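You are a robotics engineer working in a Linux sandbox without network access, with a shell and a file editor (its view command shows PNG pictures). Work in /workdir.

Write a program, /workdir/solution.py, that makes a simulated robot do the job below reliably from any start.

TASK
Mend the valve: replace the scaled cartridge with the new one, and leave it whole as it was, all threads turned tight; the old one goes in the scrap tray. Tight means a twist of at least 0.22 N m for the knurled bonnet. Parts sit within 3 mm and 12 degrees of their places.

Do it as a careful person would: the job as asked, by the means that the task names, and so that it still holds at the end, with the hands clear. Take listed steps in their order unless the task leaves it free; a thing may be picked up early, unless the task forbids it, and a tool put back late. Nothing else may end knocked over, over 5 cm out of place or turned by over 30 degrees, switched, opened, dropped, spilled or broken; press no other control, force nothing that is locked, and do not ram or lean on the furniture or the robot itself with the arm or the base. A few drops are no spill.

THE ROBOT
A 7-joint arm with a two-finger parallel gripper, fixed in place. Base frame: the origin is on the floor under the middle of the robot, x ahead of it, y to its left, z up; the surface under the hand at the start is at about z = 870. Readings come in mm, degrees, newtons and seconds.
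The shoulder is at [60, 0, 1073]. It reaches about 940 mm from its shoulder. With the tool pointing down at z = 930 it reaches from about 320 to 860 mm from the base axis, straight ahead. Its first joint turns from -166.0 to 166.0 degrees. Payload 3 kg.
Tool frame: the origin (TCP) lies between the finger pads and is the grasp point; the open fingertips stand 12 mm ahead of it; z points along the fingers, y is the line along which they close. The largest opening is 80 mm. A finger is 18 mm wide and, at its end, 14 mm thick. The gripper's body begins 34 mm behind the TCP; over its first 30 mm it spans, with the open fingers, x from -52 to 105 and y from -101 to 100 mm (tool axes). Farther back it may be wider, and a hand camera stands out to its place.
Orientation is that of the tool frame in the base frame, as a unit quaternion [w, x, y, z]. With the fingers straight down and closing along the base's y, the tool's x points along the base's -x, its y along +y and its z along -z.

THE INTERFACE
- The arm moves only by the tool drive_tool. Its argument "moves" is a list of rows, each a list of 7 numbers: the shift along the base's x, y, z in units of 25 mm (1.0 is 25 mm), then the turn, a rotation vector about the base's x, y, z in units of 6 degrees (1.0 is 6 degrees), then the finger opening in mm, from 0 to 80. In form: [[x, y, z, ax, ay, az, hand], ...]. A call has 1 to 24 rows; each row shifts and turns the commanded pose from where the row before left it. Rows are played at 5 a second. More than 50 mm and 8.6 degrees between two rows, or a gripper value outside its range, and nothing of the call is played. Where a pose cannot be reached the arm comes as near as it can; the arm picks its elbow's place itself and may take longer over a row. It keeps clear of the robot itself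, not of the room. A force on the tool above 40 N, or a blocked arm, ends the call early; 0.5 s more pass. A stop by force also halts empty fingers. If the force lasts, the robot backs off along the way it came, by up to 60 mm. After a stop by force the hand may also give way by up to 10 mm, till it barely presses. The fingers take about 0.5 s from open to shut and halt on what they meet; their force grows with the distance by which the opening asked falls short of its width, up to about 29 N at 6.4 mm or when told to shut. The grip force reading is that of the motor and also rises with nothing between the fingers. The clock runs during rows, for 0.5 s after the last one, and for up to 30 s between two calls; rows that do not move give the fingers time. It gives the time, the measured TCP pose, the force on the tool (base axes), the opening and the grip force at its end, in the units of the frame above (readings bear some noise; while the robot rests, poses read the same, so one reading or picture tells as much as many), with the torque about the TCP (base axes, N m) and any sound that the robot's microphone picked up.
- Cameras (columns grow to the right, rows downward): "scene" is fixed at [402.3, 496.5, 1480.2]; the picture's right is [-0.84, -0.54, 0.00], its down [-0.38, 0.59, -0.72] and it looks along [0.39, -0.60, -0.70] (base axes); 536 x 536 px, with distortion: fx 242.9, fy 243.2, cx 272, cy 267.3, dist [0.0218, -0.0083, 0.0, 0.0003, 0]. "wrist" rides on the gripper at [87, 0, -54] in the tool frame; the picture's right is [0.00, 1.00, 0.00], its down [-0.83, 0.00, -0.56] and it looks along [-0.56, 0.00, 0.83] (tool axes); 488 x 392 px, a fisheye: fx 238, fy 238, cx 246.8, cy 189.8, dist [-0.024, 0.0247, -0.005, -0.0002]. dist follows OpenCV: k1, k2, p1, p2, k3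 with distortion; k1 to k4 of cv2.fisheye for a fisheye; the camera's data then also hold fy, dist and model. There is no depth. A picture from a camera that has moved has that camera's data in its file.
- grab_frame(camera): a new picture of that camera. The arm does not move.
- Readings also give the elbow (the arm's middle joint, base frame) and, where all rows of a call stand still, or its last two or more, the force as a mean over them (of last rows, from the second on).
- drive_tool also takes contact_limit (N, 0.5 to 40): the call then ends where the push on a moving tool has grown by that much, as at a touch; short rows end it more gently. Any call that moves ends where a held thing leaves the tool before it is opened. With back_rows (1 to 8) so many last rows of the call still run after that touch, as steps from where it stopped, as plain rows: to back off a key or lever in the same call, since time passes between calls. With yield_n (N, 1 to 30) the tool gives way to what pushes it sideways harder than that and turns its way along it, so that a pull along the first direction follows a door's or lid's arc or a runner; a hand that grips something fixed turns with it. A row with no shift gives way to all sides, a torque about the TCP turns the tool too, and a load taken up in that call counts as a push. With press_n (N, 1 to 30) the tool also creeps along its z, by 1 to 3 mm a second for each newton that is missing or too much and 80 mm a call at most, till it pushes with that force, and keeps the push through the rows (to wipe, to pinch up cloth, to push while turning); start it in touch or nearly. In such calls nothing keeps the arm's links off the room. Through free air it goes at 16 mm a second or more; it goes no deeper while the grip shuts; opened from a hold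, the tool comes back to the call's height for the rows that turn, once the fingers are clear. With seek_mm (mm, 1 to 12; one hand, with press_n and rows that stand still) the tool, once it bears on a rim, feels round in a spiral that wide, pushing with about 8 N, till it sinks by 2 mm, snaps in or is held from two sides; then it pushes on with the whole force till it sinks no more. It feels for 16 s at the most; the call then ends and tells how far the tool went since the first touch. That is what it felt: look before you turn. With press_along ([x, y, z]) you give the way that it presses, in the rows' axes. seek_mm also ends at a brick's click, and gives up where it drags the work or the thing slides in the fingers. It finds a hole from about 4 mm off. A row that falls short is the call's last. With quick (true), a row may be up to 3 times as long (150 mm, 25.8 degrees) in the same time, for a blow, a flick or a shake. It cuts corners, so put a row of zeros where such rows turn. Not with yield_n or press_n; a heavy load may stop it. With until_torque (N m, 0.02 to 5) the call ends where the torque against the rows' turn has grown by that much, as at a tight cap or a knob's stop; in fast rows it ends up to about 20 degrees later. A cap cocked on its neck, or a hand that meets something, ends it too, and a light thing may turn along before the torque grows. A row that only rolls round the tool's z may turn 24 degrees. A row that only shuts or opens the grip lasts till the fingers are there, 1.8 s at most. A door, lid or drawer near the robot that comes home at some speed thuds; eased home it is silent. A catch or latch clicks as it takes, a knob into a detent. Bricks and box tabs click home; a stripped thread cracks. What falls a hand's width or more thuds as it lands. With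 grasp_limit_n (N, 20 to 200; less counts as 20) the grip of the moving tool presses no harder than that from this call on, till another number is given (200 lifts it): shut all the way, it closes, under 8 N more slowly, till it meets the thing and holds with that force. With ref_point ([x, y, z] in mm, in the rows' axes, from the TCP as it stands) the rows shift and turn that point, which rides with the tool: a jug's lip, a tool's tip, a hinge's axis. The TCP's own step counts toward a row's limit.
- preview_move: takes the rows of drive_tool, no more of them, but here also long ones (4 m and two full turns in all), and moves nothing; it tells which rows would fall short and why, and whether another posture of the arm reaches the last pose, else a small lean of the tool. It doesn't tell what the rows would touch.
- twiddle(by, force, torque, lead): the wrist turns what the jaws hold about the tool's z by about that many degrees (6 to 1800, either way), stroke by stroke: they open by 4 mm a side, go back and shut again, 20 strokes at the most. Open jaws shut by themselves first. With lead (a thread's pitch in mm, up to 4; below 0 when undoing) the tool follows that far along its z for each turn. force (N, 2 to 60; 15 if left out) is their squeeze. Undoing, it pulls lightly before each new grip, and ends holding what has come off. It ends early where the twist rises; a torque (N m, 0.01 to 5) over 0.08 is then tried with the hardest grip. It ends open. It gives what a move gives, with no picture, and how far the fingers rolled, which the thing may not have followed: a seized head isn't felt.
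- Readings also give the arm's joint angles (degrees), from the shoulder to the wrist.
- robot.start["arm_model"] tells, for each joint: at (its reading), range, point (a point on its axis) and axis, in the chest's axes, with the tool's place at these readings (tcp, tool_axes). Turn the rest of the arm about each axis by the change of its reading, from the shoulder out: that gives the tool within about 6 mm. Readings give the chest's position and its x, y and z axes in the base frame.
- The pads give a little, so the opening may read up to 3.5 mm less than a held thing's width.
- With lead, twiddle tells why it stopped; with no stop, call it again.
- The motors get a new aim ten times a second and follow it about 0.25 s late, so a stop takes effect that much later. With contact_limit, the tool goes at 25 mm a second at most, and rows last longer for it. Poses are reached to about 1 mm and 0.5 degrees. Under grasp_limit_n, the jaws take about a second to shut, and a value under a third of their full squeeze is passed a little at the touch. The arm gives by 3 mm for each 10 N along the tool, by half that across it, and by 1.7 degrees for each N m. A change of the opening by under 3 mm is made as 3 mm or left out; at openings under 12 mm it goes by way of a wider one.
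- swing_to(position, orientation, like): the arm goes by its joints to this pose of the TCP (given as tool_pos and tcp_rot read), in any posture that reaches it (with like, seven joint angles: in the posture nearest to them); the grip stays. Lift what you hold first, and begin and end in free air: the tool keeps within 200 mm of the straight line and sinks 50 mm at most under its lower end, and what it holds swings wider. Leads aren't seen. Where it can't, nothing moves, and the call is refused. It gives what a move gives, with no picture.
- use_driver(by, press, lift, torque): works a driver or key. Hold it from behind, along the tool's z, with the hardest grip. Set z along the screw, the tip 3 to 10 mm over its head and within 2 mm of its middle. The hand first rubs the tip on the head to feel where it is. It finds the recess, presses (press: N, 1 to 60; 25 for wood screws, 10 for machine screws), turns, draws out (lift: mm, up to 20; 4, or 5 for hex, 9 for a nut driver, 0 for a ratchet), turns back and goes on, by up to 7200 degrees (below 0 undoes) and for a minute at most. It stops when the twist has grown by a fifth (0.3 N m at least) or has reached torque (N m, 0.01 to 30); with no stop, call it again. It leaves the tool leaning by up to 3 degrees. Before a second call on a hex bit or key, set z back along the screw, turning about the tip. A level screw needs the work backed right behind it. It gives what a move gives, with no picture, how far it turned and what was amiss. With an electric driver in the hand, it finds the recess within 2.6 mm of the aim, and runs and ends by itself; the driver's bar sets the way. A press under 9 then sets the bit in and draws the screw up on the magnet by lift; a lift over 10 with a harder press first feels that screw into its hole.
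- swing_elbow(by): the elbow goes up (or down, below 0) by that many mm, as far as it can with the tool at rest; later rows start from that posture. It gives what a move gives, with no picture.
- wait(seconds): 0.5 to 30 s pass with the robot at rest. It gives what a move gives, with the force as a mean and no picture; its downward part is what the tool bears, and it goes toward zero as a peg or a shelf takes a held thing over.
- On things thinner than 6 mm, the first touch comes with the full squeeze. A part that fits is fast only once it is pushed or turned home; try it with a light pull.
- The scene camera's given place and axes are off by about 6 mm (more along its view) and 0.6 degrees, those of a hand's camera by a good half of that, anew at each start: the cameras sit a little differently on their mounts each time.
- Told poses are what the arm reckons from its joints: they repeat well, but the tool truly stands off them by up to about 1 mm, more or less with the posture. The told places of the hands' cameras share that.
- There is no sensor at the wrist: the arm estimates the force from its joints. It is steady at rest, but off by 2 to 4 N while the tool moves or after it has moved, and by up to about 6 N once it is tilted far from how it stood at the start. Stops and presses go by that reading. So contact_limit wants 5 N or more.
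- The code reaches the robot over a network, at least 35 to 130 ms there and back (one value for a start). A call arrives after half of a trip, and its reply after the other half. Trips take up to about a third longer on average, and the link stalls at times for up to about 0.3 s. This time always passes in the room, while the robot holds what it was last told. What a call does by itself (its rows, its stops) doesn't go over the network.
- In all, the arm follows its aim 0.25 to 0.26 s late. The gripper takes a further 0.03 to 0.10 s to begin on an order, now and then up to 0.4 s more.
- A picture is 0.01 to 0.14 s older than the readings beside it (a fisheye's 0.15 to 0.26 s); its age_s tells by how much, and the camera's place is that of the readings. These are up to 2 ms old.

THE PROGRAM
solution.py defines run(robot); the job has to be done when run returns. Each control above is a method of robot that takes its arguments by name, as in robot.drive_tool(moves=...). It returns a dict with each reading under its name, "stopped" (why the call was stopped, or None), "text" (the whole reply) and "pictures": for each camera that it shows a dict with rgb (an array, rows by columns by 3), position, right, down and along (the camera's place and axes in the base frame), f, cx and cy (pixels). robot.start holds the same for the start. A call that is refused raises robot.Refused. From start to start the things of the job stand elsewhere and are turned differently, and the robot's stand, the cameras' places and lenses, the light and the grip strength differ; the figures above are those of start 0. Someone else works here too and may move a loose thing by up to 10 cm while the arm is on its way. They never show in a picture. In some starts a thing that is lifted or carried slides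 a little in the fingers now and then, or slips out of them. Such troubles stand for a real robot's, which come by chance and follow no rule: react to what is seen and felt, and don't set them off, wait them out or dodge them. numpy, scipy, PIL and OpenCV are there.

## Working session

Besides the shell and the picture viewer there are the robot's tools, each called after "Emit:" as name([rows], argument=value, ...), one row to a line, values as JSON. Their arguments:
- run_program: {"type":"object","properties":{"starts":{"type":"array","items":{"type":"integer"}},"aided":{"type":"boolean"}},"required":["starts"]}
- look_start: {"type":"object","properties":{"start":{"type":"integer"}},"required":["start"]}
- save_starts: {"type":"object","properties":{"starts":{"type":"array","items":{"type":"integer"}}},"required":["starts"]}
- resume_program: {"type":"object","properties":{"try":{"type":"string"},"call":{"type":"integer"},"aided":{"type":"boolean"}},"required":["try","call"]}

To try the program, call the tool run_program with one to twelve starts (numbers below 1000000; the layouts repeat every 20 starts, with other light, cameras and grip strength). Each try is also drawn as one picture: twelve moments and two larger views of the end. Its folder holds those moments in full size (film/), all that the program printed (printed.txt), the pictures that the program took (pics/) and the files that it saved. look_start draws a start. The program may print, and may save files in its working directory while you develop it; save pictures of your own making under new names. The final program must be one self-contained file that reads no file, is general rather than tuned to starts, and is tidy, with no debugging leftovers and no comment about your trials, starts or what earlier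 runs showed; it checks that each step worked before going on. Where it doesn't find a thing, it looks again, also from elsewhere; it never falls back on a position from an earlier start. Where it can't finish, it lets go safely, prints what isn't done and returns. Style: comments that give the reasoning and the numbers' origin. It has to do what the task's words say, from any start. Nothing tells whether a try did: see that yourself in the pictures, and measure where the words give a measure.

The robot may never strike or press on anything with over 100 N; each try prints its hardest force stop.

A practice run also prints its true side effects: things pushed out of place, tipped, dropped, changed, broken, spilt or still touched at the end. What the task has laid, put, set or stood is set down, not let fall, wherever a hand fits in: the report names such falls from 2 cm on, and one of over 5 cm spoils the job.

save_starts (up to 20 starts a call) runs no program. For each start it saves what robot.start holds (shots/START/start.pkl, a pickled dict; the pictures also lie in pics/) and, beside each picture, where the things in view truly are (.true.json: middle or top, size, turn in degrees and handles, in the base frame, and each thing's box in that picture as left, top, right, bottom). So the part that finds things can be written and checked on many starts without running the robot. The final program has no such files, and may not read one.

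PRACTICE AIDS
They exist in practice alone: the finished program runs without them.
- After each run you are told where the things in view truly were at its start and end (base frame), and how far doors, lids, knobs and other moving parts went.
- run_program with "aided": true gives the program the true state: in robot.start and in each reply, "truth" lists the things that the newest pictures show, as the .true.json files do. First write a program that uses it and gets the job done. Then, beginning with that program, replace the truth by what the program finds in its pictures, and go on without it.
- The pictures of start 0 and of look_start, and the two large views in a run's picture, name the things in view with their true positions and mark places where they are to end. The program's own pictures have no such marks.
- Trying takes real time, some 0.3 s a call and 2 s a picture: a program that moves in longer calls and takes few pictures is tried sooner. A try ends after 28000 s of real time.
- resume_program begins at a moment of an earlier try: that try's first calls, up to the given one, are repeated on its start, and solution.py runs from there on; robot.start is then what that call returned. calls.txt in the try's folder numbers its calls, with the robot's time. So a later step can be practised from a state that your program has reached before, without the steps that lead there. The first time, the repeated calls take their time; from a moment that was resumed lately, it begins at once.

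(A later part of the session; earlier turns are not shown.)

```bash
cd /workdir && sed -n 1,380p src/c_job.py
```

```text
# --------------------------------------------------------------------- job

LOOK_HEIGHT = BENCH + 190   # the fingertips clear even a cartridge stuck on the rim
# Tool places and headings from which the camera takes in the whole work area.
SURVEYS = (((520, 120), 0), ((500, 330), 20), ((500, -120), -10), ((560, 220), 90), ((440, 100), 0))
SURVEY_HEIGHT = BENCH + 350
OVERVIEWS = ((-40, -130), (-40, 190), (-40, 0))     # tool places, from the valve
STEM_GRIP = 55.5        # TCP over a cartridge's foot: the fingertips 1.5 mm over its shoulder
BONNET_GRIP = 19.0      # TCP over the bonnet's foot: the fingertips stay off the valve's body
BONNET_WIDTH = 2 * BONNET.radius
BONNET_OPENING = 66.0
# Tilted further at a part on the bench, the camera or the wrist would touch it.
LEAST_TILT, MOST_TILT = -33, 42
STROKE = 215.0          # of the wrist, well inside its range
# The valve stands loose on the bench and spins at about 0.35 N m. Aiming the
# gripping hand this much lower presses it down with some 12 N, which holds it.
PRESS = 4.5
# 0.22 N m is asked for; half as much again covers the reading's error.
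TIGHT = 0.33
NUDGE = 2.0             # once seated, the twist grows by 0.1 N m over this angle
ATTEMPTS = 5            # at each step of the job

# `doubt` ranks a grasp against others, in the unit of Job.awkwardness.
Grasp = namedtuple("Grasp", "tool opening width doubt", defaults=[0])
Held = namedtuple("Held", "part grip")      # `grip`: the part's pose in the tool frame


def footings(grip):
    """The ways to put down a part held so: the hand's tilt, the lean at which
    the part comes to rest (0 or 90), and by how much it has yet to settle."""
    for tilt in range(MOST_TILT, LEAST_TILT, -6):
        lean = (hand((0, 0, 0), 0, tilt) @ grip).lean
        for rest in (0, 90):
            if abs(lean - rest) <= SETTLES:
                yield tilt, rest, abs(lean - rest)


def stem_grasps(pose, turns=range(0, 360, 90)):
    """Ways to take an upright cartridge by its stem; by default, by the flats."""
    for tilt in (0, 10, -10, 18, -18, 26, -26):
        # Tilted, a corner of each fingertip dips by half the finger's width.
        dip = FINGER_WIDTH / 2 * np.sin(np.radians(abs(tilt)))
        for turn in turns:
            yield Grasp(hand(pose @ (0, 0, STEM_GRIP + dip), pose.yaw + turn, tilt), 30, STEM_WIDTH)


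def loose_grasps(part, pose):
    """Ways to take a part in any pose, where it does not matter how it is keyed:
    across its body, by its stem if it stands, or by its ends if it lies."""
    if pose.lean < 8 and part is not BONNET:
        yield from stem_grasps(pose.shifted(z=1.5), range(0, 360, 15))
    along, width = bearing(pose.axes[:, 2]), 2 * part.radius
    if abs(pose.lean - 90) > 82:
        holds = [(heading, part.hold, width, 0) for heading in range(0, 360, 15)]
    else:
        holds = [(along + turn, part.hold, width, 0) for turn in (0, 180)]
    if abs(pose.lean - 90) < 10:
        holds += [(along + turn, part.length / 2, part.length, 0) for turn in (90, 270)]
        # Jaws that come askew turn a lying cartridge into line as they shut.
        holds += [(along + turn + skew, part.hold - 8, width, skew)
                  for turn in (0, 180) for skew in (-30, -15, 15, 30) if part is not BONNET]
    for heading, height, width, skew in holds:
        span = (width + FINGER_WIDTH * np.sin(np.radians(abs(skew)))) / np.cos(np.radians(skew))
        # The fingertips reach up to 15 mm below the TCP.
        for lift in (19, 23):
            at = pose @ (0, 0, height)
            at[2] = max(at[2], hull(part, pose)[:, 2].min() + lift)
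            for tilt in (0, 10, -10, 18, -18, 26, -26, LEAST_TILT, MOST_TILT):
                for play in (16, 9):
                    yield Grasp(hand(at, heading, tilt), span + play, width, abs(skew) + (lift - 19) / 2 + 2 * (16 - play))


class Job:
    def __init__(self, robot):
        self.robot = robot
        self.arm = Arm(robot)
        self.mount = Pose()     # where the camera truly sits, in its told frame
        self.valve = None       # as last seen
        self.axis = None        # the valve's pose for turning the bonnet
        self.valve_top = CARTRIDGE_SEAT + STEM_TOP
        self.tray = None
        self.clutter = None
        self.overviews = []     # (tool place, view) of the untouched bench
        self.seen = {}          # part -> its last known pose off the valve
        self.held = None
        self.hindered = []      # tool poses that the fingers could not sink to
        self.unscrewed = 0.0    # the bonnet's angle from its seat

    # ---- getting about

    def obstacles(self, but=None):
        """The known things as upright columns: rows of x, y, radius and top."""
        x, y, top = (self.valve @ VALVE_COLUMNS[:, [0, 1, 3]]).T
        columns = [np.c_[x, y, VALVE_COLUMNS[:, 2], top], (*self.valve.at[:2], 26, self.valve_top)]
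        if self.tray:
            columns.append(np.insert(tray_rim(self.tray, 2), 2, 3, axis=1))
        for part, pose in self.seen.items():
            if part is not but:
                columns.append((*middle(part, pose)[:2], part.radius + 10 * (pose.lean > 45),
                                hull(part, pose)[:, 2].max()))
        return np.vstack(columns)

    def awkwardness(self, tool, opening, but=None, load=np.zeros((0, 3))):
        """A cost for a tool pose; infinite if the hand, or the points of its
        load, do not fit in there. Its unit is one degree of tilt."""
        points = tool @ hand_points(opening)
        if points[:, 2].min() < BENCH + 1.5 or strain(tool) > SWING:
            return np.inf
        x, y, radius, top = self.obstacles(but).T
        both = np.vstack([points, load])
        beside = np.hypot(both[:, :1] - x, both[:, 1:2] - y) - radius
        gaps = np.maximum(beside, both[:, 2:] - top).min(0)
        # Poses are good to about 2 mm. A tighter fit is a last resort, and never
        # one with the tray's thin rim.
        if np.any(gaps < np.where(radius > 10, -3, 2.5)):
            return np.inf
        squeeze = max(0, 15 - gaps.min()) + 100 * (5.5 - gaps.min()) * (gaps.min() < 2.5)
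        # Clutter is of unknown height: the lower the hand is over it, the worse.
        # Only the fingers may go as low as the stone samples' 16 mm.
        over = points[self.clutter.under(points)]
        if np.any((over[:, 2] < BENCH + 20) & (np.linalg.norm(over - tool.at, axis=1) > 70)):
            return np.inf
        risk = 15 * len(over) / len(points) + BENCH + 70 - over[:, 2].min(initial=BENCH + 70)
        risk += 200 * np.sum(self.clutter.under(points, tall=True))
        stretch = max(0, apart(tool @ (0, 0, -210), (0, 0)) - 790)      # of the arm, out to its wrist
        return (180 - tool.lean) + squeeze + risk + stretch + strain(tool) / 30

    def best_reachable(self, options, what):
        """From (cost, tool poses, option), the cheapest option at which the arm
        can come down to all those poses."""
        for cost, tools, option in sorted(options, key=lambda one: one[0])[:100]:
            if np.isfinite(cost) and all(self.arm.reaches(tool.at_height(LOOK_HEIGHT), tool) for tool in tools):
                return option
        raise Mishap(f"there is no room for the hand to {what}")

    def clear_height(self, tool):
        """The TCP's height at which the hand may pass a tool pose. A part is
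        carried no higher than need be, so that it cannot fall far."""
        if not self.held:
            return max(tool.at[2], LOOK_HEIGHT)
        points = np.vstack([tool @ hand_points(self.arm.gripped), hull(self.held.part, tool @ self.held.grip)])
        x, y, radius, top = self.obstacles().T
        near = np.hypot(points[:, :1] - x, points[:, 1:2] - y) < radius + 20
        # The tray may have been moved anywhere, and the cloth is 60 mm high.
        ground = np.maximum(np.max(near * top, 1), np.where(self.clutter.under(points), BENCH + 60, TRAY_RIM))
        return tool.at[2] + np.max(ground + 10 - points[:, 2])

    def travel(self, tool):
        """Go to a tool pose by a way that clears everything on the bench."""
        step = 25 if self.held else 45
        way = between(self.arm.pose, tool, 0.8 * step, 7.5)
        # Go up one step early and down one late, and never dip in between.
        heights = ndimage.maximum_filter1d([self.clear_height(pose) for pose in way], 3)
        heights = np.minimum(np.maximum.accumulate(heights), np.maximum.accumulate(heights[::-1])[::-1])
        way = [pose.at_height(height) for pose, height in zip(way, heights)]
        if abs(heights[0] - self.arm.pose.at[2]) > 3:
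            self.arm.goto(way[0], step=step)
        self.arm.goto(*way[1:], step=step)
        if abs(heights[-1] - tool.at[2]) > 3:
            self.arm.goto(tool, step=step)

    # ---- looking

    def picture(self):
        return self.robot.grab_frame(camera="wrist")["pictures"]["wrist"]

    def look(self):
        view = View(self.picture(), self.mount)
        for finger in finger_points(self.arm.reading["grip_width"]):
            view.hide(self.arm.pose @ finger)
        return view

    def look_at(self, place, headings=range(0, 360, 15)):
        """A view from almost straight above a place, at the handiest heading."""
        tools = [hand(within_reach(place, LOOK_HEIGHT), heading) @ Pose((-40, 0, 0)) for heading in headings]
        now = heading_of(self.arm.pose)
        self.travel(min(tools, key=lambda tool: self.awkwardness(tool, 0) + abs(heading_of(tool) - now) / 30))
        return self.look()

    def go_high(self, place, heading=0):
        """Go to where the camera has a wide view."""
        if self.arm.pose.at[2] < SURVEY_HEIGHT - 30:
            self.arm.goto(self.arm.pose.at_height(SURVEY_HEIGHT - 30))
        self.arm.goto(hand(within_reach(place, SURVEY_HEIGHT), heading))

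    def survey_for(self, finder, name):
        """Look for something from one place after another."""
        for place, heading in SURVEYS:
            self.go_high(place, heading)
            found = finder(self.look())
            if found:
                return found
        raise Mishap(f"the {name} was not found")

    def get_bearings(self):
        """Find the valve, find on it how the camera sits on its mount, and note
        how the bench looks before anything is touched."""
        self.valve = self.survey_for(find_valve, "valve")
        places = self.valve.at[:2] + np.array(OVERVIEWS)
        wide, close = [], []
        for place in places:
            self.go_high(place)
            wide.append(self.picture())
        for turn in (-45, 35, 115):
            self.travel(hand(self.valve.at_height(LOOK_HEIGHT).at, easy_heading(self.valve.at) + turn))
            close.append(self.picture())
        found = calibrate(wide[-1:] + close, self.valve)
        if found.support < 0.45:
            raise Mishap("the valve does not show clearly")
        self.valve = self.axis = found.pose
        self.mount = found.correction
        views = [View(picture, self.mount) for picture in wide]
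        self.overviews = list(zip(places, views))
        self.clutter = Clutter(views[-1], self.valve.at)
        self.tray = find_tray(views[1]) or self.survey_for(find_tray, "tray")
        for place in islice(leads(NEW, views, views, self.valve.at), 1):
            self.seen[NEW] = Pose(place).at_height(BENCH)

    def look_at_valve(self):
        """Measure the valve afresh, from across its pipes; returns the view."""
        for _ in range(3):
            before = self.valve
            view = self.look_at(before.at, (before.yaw - 90, before.yaw + 90))
            self.valve = find_valve(view) or self.survey_for(find_valve, "valve")
            # The jaws drag the loose valve to where it is believed to be, so
            # following each look's error would make it creep.
            if apart(self.valve.at, self.axis.at) > 4:
                self.axis = self.valve
            if apart(self.valve.at, before.at) < 10 and apart(self.arm.pose.at, self.valve.at) < 60:
                return view
        raise Mishap("the valve does not show clearly")

    def look_at_tray(self):
        """Measure the tray afresh, with its length across the picture; returns how far it has moved."""
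        first = self.tray
        for _ in range(3):
            before = self.tray
            view = self.look_at(before.at, (before.yaw - 90, before.yaw + 90))
            self.tray = find_tray(view) or self.survey_for(find_tray, "tray")
            if apart(self.tray.at, before.at) < 25:
                return apart(self.tray.at, first.at)
        raise Mishap("the tray does not show clearly")

    def in_tray(self, part, pose):
        x, y, _ = self.tray.inverse() @ middle(part, pose)
        return abs(x) < TRAY_SIZE[0] / 2 - 12 and abs(y) < TRAY_SIZE[1] / 2 - 12

    def examine(self, part, place):
        """The pose of a part that rests near a place in any way, or None."""
        # As the hand turns over the place, the camera circles it. This high up,
        # the gripper's body passes over the tallest things on the bench.
        views = []
        for turn in (-126, -42, 42, 126):
            self.travel(hand(within_reach(place, LOOK_HEIGHT + 35), easy_heading(place) + turn))
            views.append(self.look())
        # The valve's neck has much the outline of a part: only what is on it counts.
        pose = find_fallen(views, part, place, NECK_TOP if apart(place, self.valve.at) < 40 else BENCH + 8)
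        return pose and at_rest(part, pose, TRAY_FLOOR if self.in_tray(part, pose) else BENCH)

    def sightings(self, part):
        """Try to find a loose part: where it was last, then wherever the bench
        has changed. Yields a pose or None for each try."""
        last = self.seen.pop(part, None)
        if last:
            place = middle(part, last)
            yield find_standing(self.look_at(place), part, place) if last.lean < 1 else self.examine(part, place)
        views = []
        for place, _ in self.overviews:
            self.go_high(place)
            views.append(self.look())
            for other, pose in self.seen.items():
                views[-1].hide(hull(other._replace(radius=other.radius + 4), pose))
        places = islice(leads(part, views, [view for _, view in self.overviews], self.valve.at), 4)
        # The valve has changed in any case, so it comes last.
        for place in sorted(places, key=lambda place: apart(place, self.valve.at) < 40):
            yield self.examine(part, place)

    def locate(self, part):
        for pose in filter(None, self.sightings(part)):
            self.seen[part] = pose
            return pose
        raise Mishap(f"the {part.name} was not found")

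    def check_grip(self, view):
        """Measure how the held part sits in the jaws: it may have slid or swung
        in the plane of the pads."""
        part, grip = self.held
        tool = self.arm.pose
        fits = []
        for x, z, tilt in [(0, 0, 0), *grid([-4, 0, 4], [0, 5], [-10, 0, 10])]:
            guess = tool @ Pose((x, 0, z), spin(y=tilt)) @ grip
            fits.append(fit([part.body, *(part.marks if part is BONNET else ())], guess, [view],
                            (3, 0.5, 3, 0.5, 4, 0), tool, (6, 4, 2, 2)))
            if fits[0].support > 0.5:
                break
        # Of fits that are about as good, the one that swung least is the likeliest.
        found = max(fits, key=lambda one: one.support - 0.015 * ((tool @ grip).inverse() @ one.pose).lean)
        if found.support > 0.4:
            self.held = Held(part, tool.inverse() @ found.pose)

    # ---- handling

    def handiest(self, part, grasps, further=lambda grasp: 0):
        """The best of some grasps; `further` adds the cost of what is to follow."""
        def cost(grasp):
            failures = sum(apart(tool.at, grasp.tool.at) < 15 and abs(tool.axes[:, 1] @ grasp.tool.axes[:, 1]) > 0.95
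                           for tool in self.hindered)
            return self.awkwardness(grasp.tool, grasp.opening, part) + further(grasp) + grasp.doubt + 150 * failures

        return self.best_reachable([(cost(grasp), [grasp.tool], grasp) for grasp in grasps], f"take the {part.name}")

    def close_on(self, part, pose, grasp):
        """From just over a part, sink round it and shut the jaws."""
        top = hull(part, pose)[:, 2].max()
        self.arm.settle(grasp.tool.at_height(top + 18))
        self.arm.feel_down(grasp.tool.at[2], step=4)
        if self.arm.pose.at[2] > grasp.tool.at[2] + 2.5:
            # If a finger has landed on something low, the upper 10 mm of a standing bonnet will do.
            if part is not BONNET or pose.lean > 8 or self.arm.pose.at[2] > top + 1:
                self.hindered.append(grasp.tool)
                raise Mishap(f"the fingers met something at the {part.name}")
            self.arm.rise(2, rest=1)
        self.arm.grip(grasp.width)
        # The jaws have turned the part square to them, and drawn it to their middle.
        grip = self.arm.pose.inverse() @ pose
        axis = grip.axes[:, 2]
        square = unit(axis * ((0, 1, 0) if abs(axis[1]) > 0.8 else (1, 0, 1)))
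        grip = Pose(axes=spin(*np.degrees(np.cross(axis, square)))) @ grip
        self.held = Held(part, grip.shifted(y=-(grip @ (0, 0, part.length / 2))[1]))

    def pick(self, part, pose, grasp):
        """Take a loose part, after a last look in case it was moved."""
        self.arm.open(grasp.opening)
        self.travel(grasp.tool.shifted(z=55))
        found = fit([part.body], pose, [self.look()], (3, 3, 0.5, 0, 0, 0), reaches=(7, 4, 2))
        if found.support < 0.3 or apart(found.pose.at, pose.at) > 3:
            raise Mishap(f"the {part.name} has moved")
        self.close_on(part, pose, grasp)
        del self.seen[part]
        self.arm.rise(8, rest=1)
        self.check_grip(self.look())

    def held_pose(self):
        return self.arm.pose @ self.held.grip

    def tool_for(self, pose):
        """The tool pose that puts the held part at a pose."""
        return pose @ self.held.grip.inverse()

    def placings(self, at):
        """Ways to put the held part down at a place: the cost of each, the tool
        pose, and the lean at which the part comes to rest."""
        part, grip = self.held
        now = heading_of(self.arm.pose)
        for tilt, rest, unsettled in footings(grip):
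            for heading in range(0, 360, 15):
                tool = hand((0, 0, 0), heading, tilt)
                points = hull(part, tool @ grip)
                shift = at - (*(tool @ grip @ (0, 0, part.length / 2))[:2], points[:, 2].min())
                tool = tool.shifted(*shift)
                cost = self.awkwardness(tool, self.arm.gripped + 12, part, points + shift)
                if np.isfinite(cost):
                    yield cost + 3 * unsettled + abs(heading_of(tool) - now) / 30, tool, rest

    def let_go(self):
        # The jaws open further for a stem, so that they do not catch its corners.
        self.arm.open(self.arm.gripped + (12 if self.arm.gripped > 20 else 22))
        self.retreat()

    def retreat(self):
        """Take the open hand up and set it straight."""
        self.held = None
        height = max(self.arm.pose.at[2], LOOK_HEIGHT)
        with suppress(Mishap):      # while it is tilted, the arm may not reach that high
            self.arm.goto(self.arm.pose.at_height(height), step=25)
        straight = hand(self.arm.pose.at, heading_of(self.arm.pose))
        self.arm.goto(straight, straight.at_height(height))
```

```bash
cd /workdir && sed -n 380,730p src/c_job.py; cat src/z_dev.py
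```

```text
    def set_down(self, tool):
        """Put the held part down and let go, unless it lands on something else."""
        try:
            self.travel(tool.shifted(z=18))
            self.arm.feel_down(tool.at[2] - 10, step=2)
            # It may have slid down in the jaws by 10 mm.
            if not -8 < self.arm.pose.at[2] - tool.at[2] < 13:
                raise Mishap(f"the {self.held.part.name} found no level footing")
        except Mishap:
            if self.arm.gripped:    # no slip, so something is in the way there
                self.clutter.mark(tool.at, 20)
            raise
        part, pose = self.held.part, tool @ self.held.grip
        self.seen[part] = at_rest(part, pose, hull(part, pose)[:, 2].min())
        self.let_go()

    def bare_places(self):
        """Places on bare bench and their merit, the best first: with room all round,
        near the valve, out of the way to the tray and in easy reach."""
        places = self.clutter.places.reshape(-1, 3)
        # A part that is laid down may roll, so it stays further off the bench's edge.
        room = np.minimum(self.clutter.distances(self.clutter.map),
                          self.clutter.distances(self.clutter.floor) - 25).ravel()
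        for x, y, radius, _ in self.obstacles(self.held.part):
            room = np.minimum(room, apart(places.T, (x, y)) - radius)
        to_valve, to_tray, reach = (apart(places.T, to) for to in (self.valve.at, self.tray.at, (0, 0)))
        merit = np.minimum(room, 80) - 0.2 * to_valve + 0.1 * np.minimum(to_tray, 350) - np.maximum(reach - 750, 0)
        merit[(room < 35) | (to_valve > 330) | (reach < 380) | (reach > 800)] = -np.inf
        while np.isfinite(merit.max()):
            place = places[np.argmax(merit)]
            yield place, merit.max()
            merit[apart(places.T, place) < 35] = -np.inf

    def park(self):
        """Put the held part on bare bench: upright if the grip allows that, or
        else lying so that it can be stood up next."""
        part, grip = self.held
        options = []
        for place, merit in self.bare_places():
            if sum(cost < -merit for cost, _, _ in options) > 20:   # it could not beat these
                break
            for cost, tool, rest in self.placings(place):
                tools = [tool]
                if rest:
                    # The next grasp needs much room, also if the part rolls a little.
                    pose = tool @ grip
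                    tools.append(hand(pose @ (0, 0, part.hold), bearing(pose.axes[:, 2]) + 180, LEAST_TILT)
                                 .at_height(BENCH + 23))
                    after = [self.awkwardness(tools[1] @ Pose((0, y, 0)), 2 * part.radius + 16, part) for y in (-10, 10)]
                    cost += 500 + np.mean(np.minimum(after, 500))
                options.append((cost - merit, tools, tool))
        self.set_down(self.best_reachable(options, f"put the {part.name} down"))

    def stand_up(self, part):
        """Find a loose part, and stand it on the bench if it is not; returns its pose.

        The hand turns it by a quarter at a time: it is taken with the camera's
        side low and put down with that side high.
        """
        for _ in range(6):
            pose = self.locate(part)
            if pose.lean < 1 and pose.at[2] < BENCH + 3:
                return Pose(pose.at)

            def left_to_turn(grasp):
                return 3 * min((rest + unsettled for _, rest, unsettled in footings(grasp.tool.inverse() @ pose)),
                               default=np.inf)

            self.pick(part, pose, self.handiest(part, loose_grasps(part, pose), left_to_turn))
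            self.park()
        raise Mishap(f"the {part.name} could not be stood up")

    def bring_over_valve(self, yaw):
        """Carry the held part over the valve, turned by `yaw` from it, and measure
        both in one picture, so that the camera's and the arm's errors drop out."""
        for _ in range(3):
            self.travel(self.tool_for(self.valve.at_height(self.valve_top + 10) @ Pose(axes=spin(z=yaw))))
            view = self.look()
            self.check_grip(view)
            view.hide(hull(self.held.part, self.held_pose()))
            found = fit(VALVE, self.valve, [view], (1, 1, 0, 0, 0, 0.2))
            if found.support > 0.35:
                self.valve = found.pose
                return
            self.look_at_valve()
        raise Mishap("the valve does not show clearly")

    def feed(self, goal, entry, trials):
        """Lower the held part on to the valve until it stands at `goal`.

        `entry` is the height at which its foot could first touch. If it is
        held up on the way, it is lifted and offered again, moved by the next
        of `trials` (x, y and turn).
        """
        for x, y, turn in trials:
            target = goal.shifted(x, y) @ Pose(axes=spin(z=turn))
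            self.arm.settle(self.tool_for(target.at_height(entry + 4)), self.held.grip.at)
            self.arm.feel_down(self.tool_for(target).at[2] - 7)
            if self.held_pose().at[2] < goal.at[2] + 3.5:
                return
            self.arm.rise(entry + 4 - self.held_pose().at[2], rest=1)
            self.check_grip(self.look())
        raise Mishap(f"the {self.held.part.name} does not go on to the valve")

    # ---- the bonnet's thread

    def bonnet_pose(self):
        return self.axis.at_height(BONNET_SEAT + PITCH * np.clip(self.unscrewed, 0, THREAD) / 360)

    def take_bonnet_on_valve(self, heading):
        pose = self.bonnet_pose()
        grasp = Grasp(hand(pose @ (0, 0, BONNET_GRIP), heading), BONNET_OPENING, BONNET_WIDTH)
        self.arm.open(grasp.opening)
        self.travel(grasp.tool.at_height(LOOK_HEIGHT))
        self.close_on(BONNET, pose, grasp)
        self.held = None    # it is gripped, but the valve still bears it

    def regrip(self, heading):
        """Take the bonnet anew at a heading, at the height its thread has brought it to."""
        self.arm.open(BONNET_OPENING)
        self.arm.roll(heading - heading_of(self.arm.pose))
        self.arm.rise(self.bonnet_pose().at[2] + BONNET_GRIP - self.arm.pose.at[2])
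        self.arm.grip(BONNET_WIDTH)

    def across_pipes(self):
        """The handier of the two headings at which the camera sees both pipes."""
        easy = easy_heading(self.valve.at)
        return easy + wrap(2 * (self.valve.yaw + 90 - easy)) / 2

    def loosen(self):
        """Break the gripped bonnet free, and see that the valve stays behind."""
        for press in (PRESS, 2 * PRESS, 3 * PRESS):
            # The twist is gone after some 15 degrees; a little more without
            # pressing shows whether it is.
            self.arm.rise(-press)
            self.arm.roll(24, step=2)
            self.arm.rise(press)
            self.arm.roll(12, step=4, rest=1)
            valve = find_valve(self.look())
            if not valve:
                raise Mishap("the valve does not show clearly")
            spun = wrap(valve.yaw - self.valve.yaw)
            if spun < 6:
                self.unscrewed = 36 - spun
                return
            self.arm.roll(-spun, step=4)
        raise Mishap("the valve turns along with the bonnet")

    def unscrew(self):
        """Turn the bonnet off, stroke by stroke; ends holding it."""
        self.take_bonnet_on_valve(self.across_pipes() - 36)
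        if self.unscrewed < 30:
            self.loosen()
        # The last stroke runs well past the thread's end, so that the bonnet
        # is never let go while it is only just free.
        for _ in range(14):
            self.regrip(easy_heading(self.valve.at) - STROKE / 2)
            left = max(THREAD + 105 - self.unscrewed, 120)
            last = left <= STROKE
            if last:
                unloaded = self.arm.load()
                self.arm.rise(1.5)
            self.unscrewed += self.arm.roll(left / np.ceil(left / STROKE))
            if last:
                # The bonnet weighs 1.5 N and the valve over 13 N.
                self.arm.rise(4, step=2)
                if self.arm.load() > unloaded - 6:
                    self.held = Held(BONNET, Pose((0, 0, BONNET_GRIP), DOWN))
                    return
                self.arm.rise(-5.5, step=2)
        raise Mishap("the bonnet does not come off")

    def tighten(self):
        """One stroke of small steps, until the twist rises; ends open.
        Returns the twist that the jaws were last putting on the bonnet."""
        self.arm.rise(-PRESS)
        twists = []
        while len(twists) * NUDGE < STROKE:
            self.arm.play([(0, 0, -PITCH * NUDGE / 360, 0, 0, -NUDGE)])
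            self.unscrewed = max(self.unscrewed - NUDGE, 0)
            twists.append(self.arm.reading["moment"][2])
            # The wrist's own friction, 0.15 N m at the most, is in the reading.
            idle = min(np.median(twists[:-6]), 0.15) if len(twists) > 12 else 0.15
            if len(twists) >= 3 and np.mean(twists[-3:]) - idle > TIGHT:
                break
        # The reading's error changes with each move but holds at rest, so
        # its fall as the jaws open is the true twist.
        self.arm.open(BONNET_OPENING)
        return twists[-1] - self.arm.reading["moment"][2]

    def screw_down(self):
        """Run the bonnet down its thread and tighten it; returns the twist."""
        first = easy_heading(self.valve.at) + STROKE / 2
        # Fast strokes stop 70 degrees short of the seat: met at speed, it
        # would spin the valve. For the same reason they end at any drag.
        drags = 0
        while self.unscrewed > 75 and drags < 2:
            self.regrip(first)
            left = self.unscrewed - 70
            stroke = left / np.ceil(left / STROKE)
            self.arm.rise(-PITCH * stroke / 360)
            turned = -self.arm.roll(-stroke, until_torque=0.35)
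            self.unscrewed -= turned
            drags = drags + 1 if turned < min(stroke - 10, 40) else 0
        for _ in range(9):
            self.regrip(first)
            twist = self.tighten()
            if twist > TIGHT:
                self.retreat()
                return twist
        raise Mishap("the bonnet does not get tight")

    # ---- the steps of the job; each can be begun again after a mishap

    def take_off_bonnet(self):
        view = self.look_at_valve()
        if height_on_valve(view, self.valve, BONNET, BONNET_SEAT) is None:
            self.stand_up(BONNET)
        else:
            self.unscrew()
            self.park()
        if not cartridge_in(self.look_at_valve(), self.valve):
            raise Mishap("the bonnet is still on")

    def is_home(self, part, view):
        """Whether this cartridge is in the valve, and all the way down."""
        if cartridge_in(view, self.valve) is not part:
            return False
        height = height_on_valve(view, self.valve, part, CARTRIDGE_SEAT)
        return height is not None and abs(height) < 4

    def lay_in_tray(self):
        for _ in range(3):
            options = [(cost, [tool], tool) for cost, tool, _ in self.placings(self.tray.at)]
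            tool = self.best_reachable(options, "reach into the tray")
            self.travel(tool.shifted(z=TRAY_RIM + 10 - TRAY_FLOOR))
            view = self.look()
            view.hide(hull(OLD, self.held_pose()))
            if tray_is_at(view, self.tray) or self.look_at_tray() < 8:
                return self.set_down(tool)
        raise Mishap("the tray does not stay in its place")

    def scrap_old_cartridge(self):
        if NEW in self.seen:    # the way to the tray leads past it
            self.locate(NEW)
        self.look_at_tray()
        if self.is_home(OLD, self.look_at_valve()):
            pose = self.valve.at_height(CARTRIDGE_SEAT)
            self.valve_top = NECK_TOP
            grasp = self.handiest(OLD, stem_grasps(pose), lambda g: abs(heading_of(g.tool) - self.across_pipes()) / 10)
            self.arm.open(grasp.opening)
            self.travel(grasp.tool.at_height(LOOK_HEIGHT))
            self.close_on(OLD, pose, grasp)
            self.arm.rise(NECK_TOP + 10 - CARTRIDGE_SEAT)
        else:
            # If it fell into the tray, it gets one try at being set down properly.
            fell = OLD not in self.seen
            pose = self.locate(OLD)
            if self.in_tray(OLD, pose) and not fell:
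                return
            self.pick(OLD, pose, self.handiest(OLD, loose_grasps(OLD, pose)))
        self.lay_in_tray()
        self.look_at_tray()
        if not self.in_tray(OLD, self.locate(OLD)):
            raise Mishap("the old cartridge is not in the tray")

    def fit_new_cartridge(self):
        view = self.look_at_valve()
        if cartridge_in(view, self.valve) is OLD:
            raise Mishap("the old cartridge is still in the valve")
        if not self.is_home(NEW, view):
            pose = self.stand_up(NEW)
            keyed = find_key(self.look_at(pose.at), pose)
            if not keyed:
                raise Mishap("the new cartridge's mark does not show")

            def at_valve(grasp):
                return self.awkwardness(self.valve.at_height(LOOK_HEIGHT) @ keyed.inverse() @ grasp.tool, 30)

            self.pick(NEW, keyed, self.handiest(NEW, stem_grasps(keyed), at_valve))
            self.bring_over_valve(0)
            self.feed(self.valve.at_height(CARTRIDGE_SEAT), NECK_TOP,
                      [(0, 0, 0), (0, 0, 0), (1.2, 0, 0), (-1.2, 0, 0), (0, 1.2, 0), (0, -1.2, 0), (0, 0, 5), (0, 0, -5)])
            self.let_go()
            if not self.is_home(NEW, self.look_at_valve()):
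                raise Mishap("the new cartridge is not home")
        self.valve_top = CARTRIDGE_SEAT + STEM_TOP

    def put_on_bonnet(self):
        if height_on_valve(self.look_at_valve(), self.valve, BONNET, BONNET_SEAT) is None:
            pose = self.stand_up(BONNET)
            self.pick(BONNET, pose, self.handiest(BONNET, loose_grasps(BONNET, pose)))
            yaw = self.held_pose().yaw + self.across_pipes() - heading_of(self.arm.pose) - self.valve.yaw
            self.unscrewed = THREAD
            self.bring_over_valve(yaw)
            # The thread's first turn holds it up 3 mm, until the jaws let go.
            self.feed(self.valve.at_height(self.bonnet_pose().at[2] + 3) @ Pose(axes=spin(z=yaw)), self.valve_top,
                      [(0, 0, 0), (0, 0, 0), (1.5, 0, 0), (-1.5, 0, 0), (0, 1.5, 0), (0, -1.5, 0)])
            self.arm.open(BONNET_OPENING)
            self.held = None
            self.arm.settle(hand(self.bonnet_pose() @ (0, 0, BONNET_GRIP), heading_of(self.arm.pose)))
        else:
            self.take_bonnet_on_valve(self.across_pipes())
        twist = self.screw_down()
        height = height_on_valve(self.look_at_valve(), self.valve, BONNET, BONNET_SEAT)
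        if height is None or height > 2:
            raise Mishap("the bonnet is not down")
        print(f"The bonnet is tight, at {twist:.2f} N m.")

    def recover(self):
        """Put down what the hand holds, and take the hand clear."""
        for left in reversed(range(4)):
            with suppress(Mishap, self.robot.Refused):
                if self.held and self.arm.gripped:
                    if left:
                        return self.park()
                    self.arm.feel_down(BENCH + 20, step=3)      # whatever lies below must do
                self.arm.open(min(self.arm.reading["grip_width"] + 14, 80))
                return self.retreat()

    def attempt(self, step):
        """Do a step, beginning it again after each mishap. False if it never works."""
        for _ in range(ATTEMPTS):
            try:
                step()
                return True
            except (Mishap, self.robot.Refused) as mishap:
                print(f"Trouble: {mishap}.")
                self.recover()
        return False


def run(robot):
    job = Job(robot)
    undone = {job.get_bearings: "find the valve and the tray",
              job.take_off_bonnet: "take the bonnet off",
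              job.scrap_old_cartridge: "put the old cartridge in the tray",
              job.fit_new_cartridge: "fit the new cartridge",
              job.put_on_bonnet: "screw the bonnet on tight"}
    # An old cartridge that fell where the other parts keep the hand from it
    # does not hold up the repair: it gets another turn once they are gone.
    for step in [*undone, job.scrap_old_cartridge]:
        if step in undone and job.attempt(step):
            del undone[step]
        elif step != job.scrap_old_cartridge:
            break
    print("Not done: " + "; ".join(undone.values()) + "." if undone else "The valve is mended.")


# ---- development harness (not part of the final program)
import pickle, sys, traceback
_run = run
_log = None
def LOG(*a):
    print(*a, file=_log); _log.flush()
def _f(x):
    if isinstance(x, Fit): return f'Fit({_f(x.pose)} sup {x.support:.2f})'
    if isinstance(x, Pose): return f'<{np.round(x.at,1).tolist()} yaw {x.yaw:.1f} lean {x.lean:.1f}>'
    if isinstance(x, Part): return x.name
    if isinstance(x, Grasp): return 'Grasp'+_f(x.tool)+f' h {heading_of(x.tool):.0f}'
    if isinstance(x, (float, np.floating)): return f'{x:.2f}'
    if isinstance(x, np.ndarray): return str(np.round(x).tolist())
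    if isinstance(x, (int, str, bool, type(None))): return str(x)
    return '.'
class Proxy:
    def __init__(s, r):
        s.r = r; s.start = r.start; s.Refused = r.Refused; s.T = {}; s.n = 0; s.last = r.start; s.job = None; s.calls = 0
    def __getattr__(s, name):
        def call(**k):
            r = getattr(s.r, name)(**k); s.calls += 1
            for x in r.get('truth', []): s.T[x['name']] = x
            tr = ' '.join(f"{n[0].upper()}{[int(v) for v in s.T[n]['centre']]}{s.T[n]['yaw']:.0f}/{s.T[n]['tilt']}".replace(' ', '') for n in ('knurled bonnet', 'scaled cartridge', 'new cartridge') if n in s.T)
            if 'shower valve' in s.T: tr += f" V{[int(v) for v in s.T['shower valve']['centre']]}{s.T['shower valve']['yaw']:.0f}".replace(', ', ',')
            if name == 'grab_frame':
                s.n += 1; j = s.job
                pickle.dump(dict(pic=r['pictures']['wrist'], truth=dict(s.T), mount=(j.mount.at, j.mount.axes), tool=(j.arm.pose.at, j.arm.pose.axes), valve=j.valve and (j.valve.at, j.valve.axes), held=j.held and (j.held.part.name, j.held.grip.at, j.held.grip.axes), who=sys._getframe(3).f_code.co_name, w=j.arm.reading['grip_width']), open(f'{s.n:02d}.pkl', 'wb'))
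                LOG(f'#{s.calls} PIC {s.n}', tr)
            elif 'tool_pos' in r:
                s.last = r; w, x, y, z = r['tcp_rot']; P = Pose(r['tool_pos'], Rotation.from_quat([x, y, z, w]).as_matrix())
                LOG(f"#{s.calls} t{r['t']} {len(k.get('moves', []))}r", ','.join(a[:5] for a in k if a != 'moves'), r['tool_pos'], f'h{heading_of(P):.1f} l{180-P.lean:.1f} F', r['ft_force'], 'Mz', r['moment'][2], 'w', r['grip_width'], tr, (r['stopped'] or '')[:70])
            return r
        return call
def _wrap(cls, name):
    f = getattr(cls, name)
    def g(self, *a, **k):
        LOG('>>', name, *map(_f, a))
        try: r = f(self, *a, **k)
        except Mishap as m: LOG('!!', name, m); raise
        extra = ''
        if name in ('check_grip', 'close_on') and self.held: extra = 'grip ' + _f(self.held.grip) + str(np.round(self.held.grip.axes[:, 2], 3)) + ' part ' + _f(self.held_pose())
        if name in ('bring_over_valve', 'look_at_valve', 'get_bearings'): extra = 'valve ' + _f(self.valve)
        if name == 'get_bearings': extra += ' mount ' + str(np.round(self.mount.at, 1))
        if name == 'look_at_tray': extra = _f(self.tray)
        LOG('<<', name, _f(r), extra); return r
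    g.__name__ = name; setattr(cls, name, g)
for _n in ('get_bearings look_at_valve is_home examine locate look_at_tray check_grip handiest close_on pick set_down park feed loosen unscrew screw_down tighten take_off_bonnet scrap_old_cartridge fit_new_cartridge put_on_bonnet recover stand_up bring_over_valve check_scrap lay_in_tray').split():
    if hasattr(Job, _n): _wrap(Job, _n)
_fit = fit
def fit(*a, **k):
    r = _fit(*a, **k)
    who = sys._getframe(1).f_code.co_name
    if who in ('check_grip', 'bring_over_valve', 'pick', 'find_standing', 'find_fallen'): LOG('     fit', who, _f(r))
    return r
_init = Job.__init__
def _init2(self, robot):
    _init(self, robot); robot.job = self
Job.__init__ = _init2
_cal = calibrate
def calibrate(*a):
    r = _cal(*a); LOG('<< calibrate', _f(r)); return r
_hov = height_on_valve
def height_on_valve(*a):
    r = _hov(*a); LOG('<< height_on_valve', _f(a[2]), _f(r)); return r
_tia = tray_is_at
def tray_is_at(view, tray):
    r = _tia(view, tray); LOG('<< tray_is_at', bool(r)); return r
DROPS = ()
_goto = Arm.goto
def _dropping_goto(self, *targets, step=45.0):
    j = _proxy.job
    key = j.held and (j.held.part.name[0] + ('2' if j.held.part is BONNET and j.unscrewed == THREAD else ''))
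    mode = [m for m in _todo if key and m.rstrip('tT') == key]
    if mode and len(targets) > 4 and apart(targets[0].at, targets[-1].at) > 50:
        _todo.remove(mode[0]); k = int(_rng.uniform(0, 1) * len(targets))
        if mode[0][-1] in 'tT':
            k = int(_rng.uniform(.5, 1) * len(targets)) if key in 'ob' else int(_rng.uniform(0, .4) * len(targets))
            _goto(self, *targets[:k + 1], step=step); p = self.pose
            p = p.shifted(z=25 if mode[0][-1] == 't' else 70); _goto(self, p, step=25)
            rows = []
            with suppress(Mishap): _goto(self, hand(p.at, heading_of(p), _rng.uniform(42, 55)), step=25)
        else:
            rows = self.rows(self.way(targets[:k + 3], step, 8))
            for r in rows[-3:]: r[6] = self.gripped + 10
        rows += [[0, 0, 0, 0, 0, 0, self.gripped + (22 if key in 'on' else 10)]] * 3
        LOG('DROP', key, k); print('DROP', mode[0])
        for i in range(0, len(rows), 24): self.reading = self.robot.drive_tool(moves=rows[i:i + 24])
        self.play([np.zeros(6)] * 4)
    return _goto(self, *targets, step=step)
Arm.goto = _dropping_goto
_pick = Job.pick
def _dropping_pick(self, part, pose, grasp):
    _pick(self, part, pose, grasp)
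    for m in _todo:
        if m[0] == part.name[0].upper() and m[1:].split(':')[1] == str(_proxy.start_id):
            _todo.remove(m); self.arm.rise(float(m[1:].split(':')[0]) - 8, rest=2); LOG('DROP', m); print('DROP', m)
            self.arm.reading = self.robot.drive_tool(moves=[[0, 0, 0, 0, 0, 0, self.arm.gripped + 22]] * 4); self.arm.play([np.zeros(6)] * 4)
Job.pick = _dropping_pick
GUIDED = False
_leads = leads
def leads(part, views, earlier, centre):
    found = list(islice(_leads(part, views, earlier, centre), 6))
    t = _proxy.T.get({'o': 'scaled cartridge', 'n': 'new cartridge', 'b': 'knurled bonnet'}[part.name[0]])
    LOG('LEADS', part.name, [np.round(p).tolist() for p in found], 'truth', t and t['centre'])
    return iter([np.array(t['centre'])] if GUIDED and views is not earlier else found)
def run(robot):
    global _proxy, _log, _rng, _todo
    _rng = np.random.default_rng(int(abs(robot.start['tool_pos'][0]) * 10) + int(robot.start['pictures']['wrist']['rgb'][100].sum()))
    _todo = list(DROPS)
    _log = open('log.txt', 'w')
    _proxy = Proxy(robot)
    _proxy.start_id = next((int(t['centre'][1]) for t in robot.start.get('truth', []) if t['name'] == 'new cartridge'), 0)
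    _run(_proxy)
```

```bash
cd /workdir && cat t3.py && cat t5.py | head -30 && ls runs | tail -20 && grep -n "fit find_fallen\|>> examine\|<< examine" runs/030_start104/log.txt | head -80
```

```text
import sys,pickle,glob,time
import solution as S
from solution import *
S._log=open('/dev/null','w')
M=pickle.load(open('mounts.pkl','rb'))
class R: start=None
def draw(v,drums,pose,k=3,box=(150,150,340,350),txt=''):
    im=cv2.resize(v.rgb.astype(np.uint8),None,fx=k,fy=k,interpolation=cv2.INTER_CUBIC)
    for d in drums:
        _,px,n,sh=v.trace(d,pose,3.); px,n=px[sh],n[sh]; o,w=v.find_edges(d.channel,px,n,2)
        for p,oo,ww in zip(px,o,w): cv2.circle(im,tuple(np.int32(p*k+(k-1)/2+.5)),2,(0,int(100+155*ww),0) if ww and abs(oo)<.9 else (255,0,255),-1)
    im=im[box[1]*k:box[3]*k,box[0]*k:box[2]*k].copy(); cv2.putText(im,txt,(4,16),0,.55,(255,255,0),1); return im
def sheet(ims,nc,f='a.png'):
    ims=ims+[ims[0]*0]*(-len(ims)%nc); cv2.imwrite(f,np.vstack([np.hstack(ims[i:i+nc]) for i in range(0,len(ims),nc)])[...,::-1])
if __name__=='__main__':
  ims=[]
  for f in ['1/14_nheld','3/14_nheld','5/14_nheld','8/14_nheld','2/07_bheld','3/17_bheld2','6/17_bheld2','4/09_oheld']:
    f='runs/012_start'+f+'.pkl'; d=pickle.load(open(f,'rb')); m=M[f[:15]]; mount=Pose(m[:3],spin(*m[3:]).T); j=Job(R()); tag=f.split('_')[-1]
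    j.arm.reading=dict(tool_pos=d['p'],tcp_rot=np.roll(Rotation.from_matrix(d['R']).as_quat(),1),grip_width=d['w']); v=View(d['pic'],mount)
    part={'b':BONNET,'n':NEW,'o':OLD}[tag[0]]; j.held=Held(part,Pose((0,0,18 if part is BONNET else 55.5),DOWN)); j.check_grip(v)
    im=draw(v,part.drums,j.held_pose(),k=3,box=(165,150,325,345),txt=f[9:]); 
    for p in v.project(j.arm.pose@hand_points(d['w'])[-12:]): cv2.circle(im,tuple(np.int32((p-(165,150))*3)),3,(255,255,0),-1)
    ims.append(im)
  sheet(ims,4)
def load(run,n):
    d=pickle.load(open(f'runs/{run}/{n:02d}.pkl','rb')); tool=Pose(*d['tool'])
    v=View(d['pic'],Pose(*d['mount'])); [v.hide(tool@f) for f in finger_points(d['w'])]; d['tool']=tool; d['valve']=d['valve'] and Pose(*d['valve'])
    if d['held']: d['grip']=Pose(*d['held'][1:])
    return d,v
from t3 import *
def around(v,p,r): 
    c=np.int32(v.project(p)); c=np.clip(c,r,(488-r,392-r)); return (c[0]-r,c[1]-r,c[0]+r,c[1]+r)
if __name__=='__main__':
  ims=[]
  for run,n,part,at in [('015_start12',17,BONNET,(620.5,3.5,870)),('015_start12',20,BONNET,(620.5,3.5,870)),('015_start12',21,BONNET,(620.5,3.5,870)),('015_start12',33,BONNET,None),('015_start13',16,NEW,None),('015_start16',18,NEW,None)]:
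    d,v=load(run,n); p=Pose(at) if at else d['valve'].at_height(959 if part is BONNET else 942)
    ims.append(draw(v,part.drums,p,k=4,box=around(v,middle(part,p),65),txt=f'{run} {n}'))
  sheet(ims,3)
025_start2
025_start6
026_start10
026_start12
026_start18
026_start19
027_start13
027_start2
028_start16
028_start5
028_start6
028_start7
029_start100
029_start103
029_start107
029_start114
030_start101
030_start104
030_start111
030_start117
118:>> examine bonnet [693.0, 96.0, 886.0]
128:<< examine <[696.3, 89.3, 870.0] yaw 131.1 lean 0.0> 
204:>> examine old cartridge [563.0, 400.0, 894.0]
214:<< examine <[558.3, 377.7, 891.5] yaw 87.6 lean 90.0> 
243:>> examine old cartridge [559.0, 399.0, 892.0]
252:<< examine <[558.4, 377.9, 891.5] yaw 88.0 lean 90.0> 
319:>> examine new cartridge [608.0, 329.0, 886.0]
329:<< examine <[608.1, 330.4, 870.0] yaw 49.9 lean 0.0> 
383:>> examine new cartridge [623.0, 356.0, 894.0]
393:<< examine <[625.2, 358.2, 870.0] yaw -4.9 lean 0.0> 
509:>> examine bonnet [713.0, 141.0, 902.0]
519:<< examine <[714.5, 138.0, 870.0] yaw -165.3 lean 0.0> 
567:>> examine bonnet [707.0, 141.0, 902.0]
577:<< examine <[707.4, 139.8, 870.0] yaw -166.1 lean 0.0> 
702:>> examine bonnet [743.0, 61.0, 886.0]
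712:<< examine <[739.6, 62.3, 898.0] yaw 110.2 lean 180.0> 
768:>> examine bonnet [738.0, 61.0, 894.0]
778:<< examine <[739.7, 61.4, 898.0] yaw 109.8 lean 180.0> 
```

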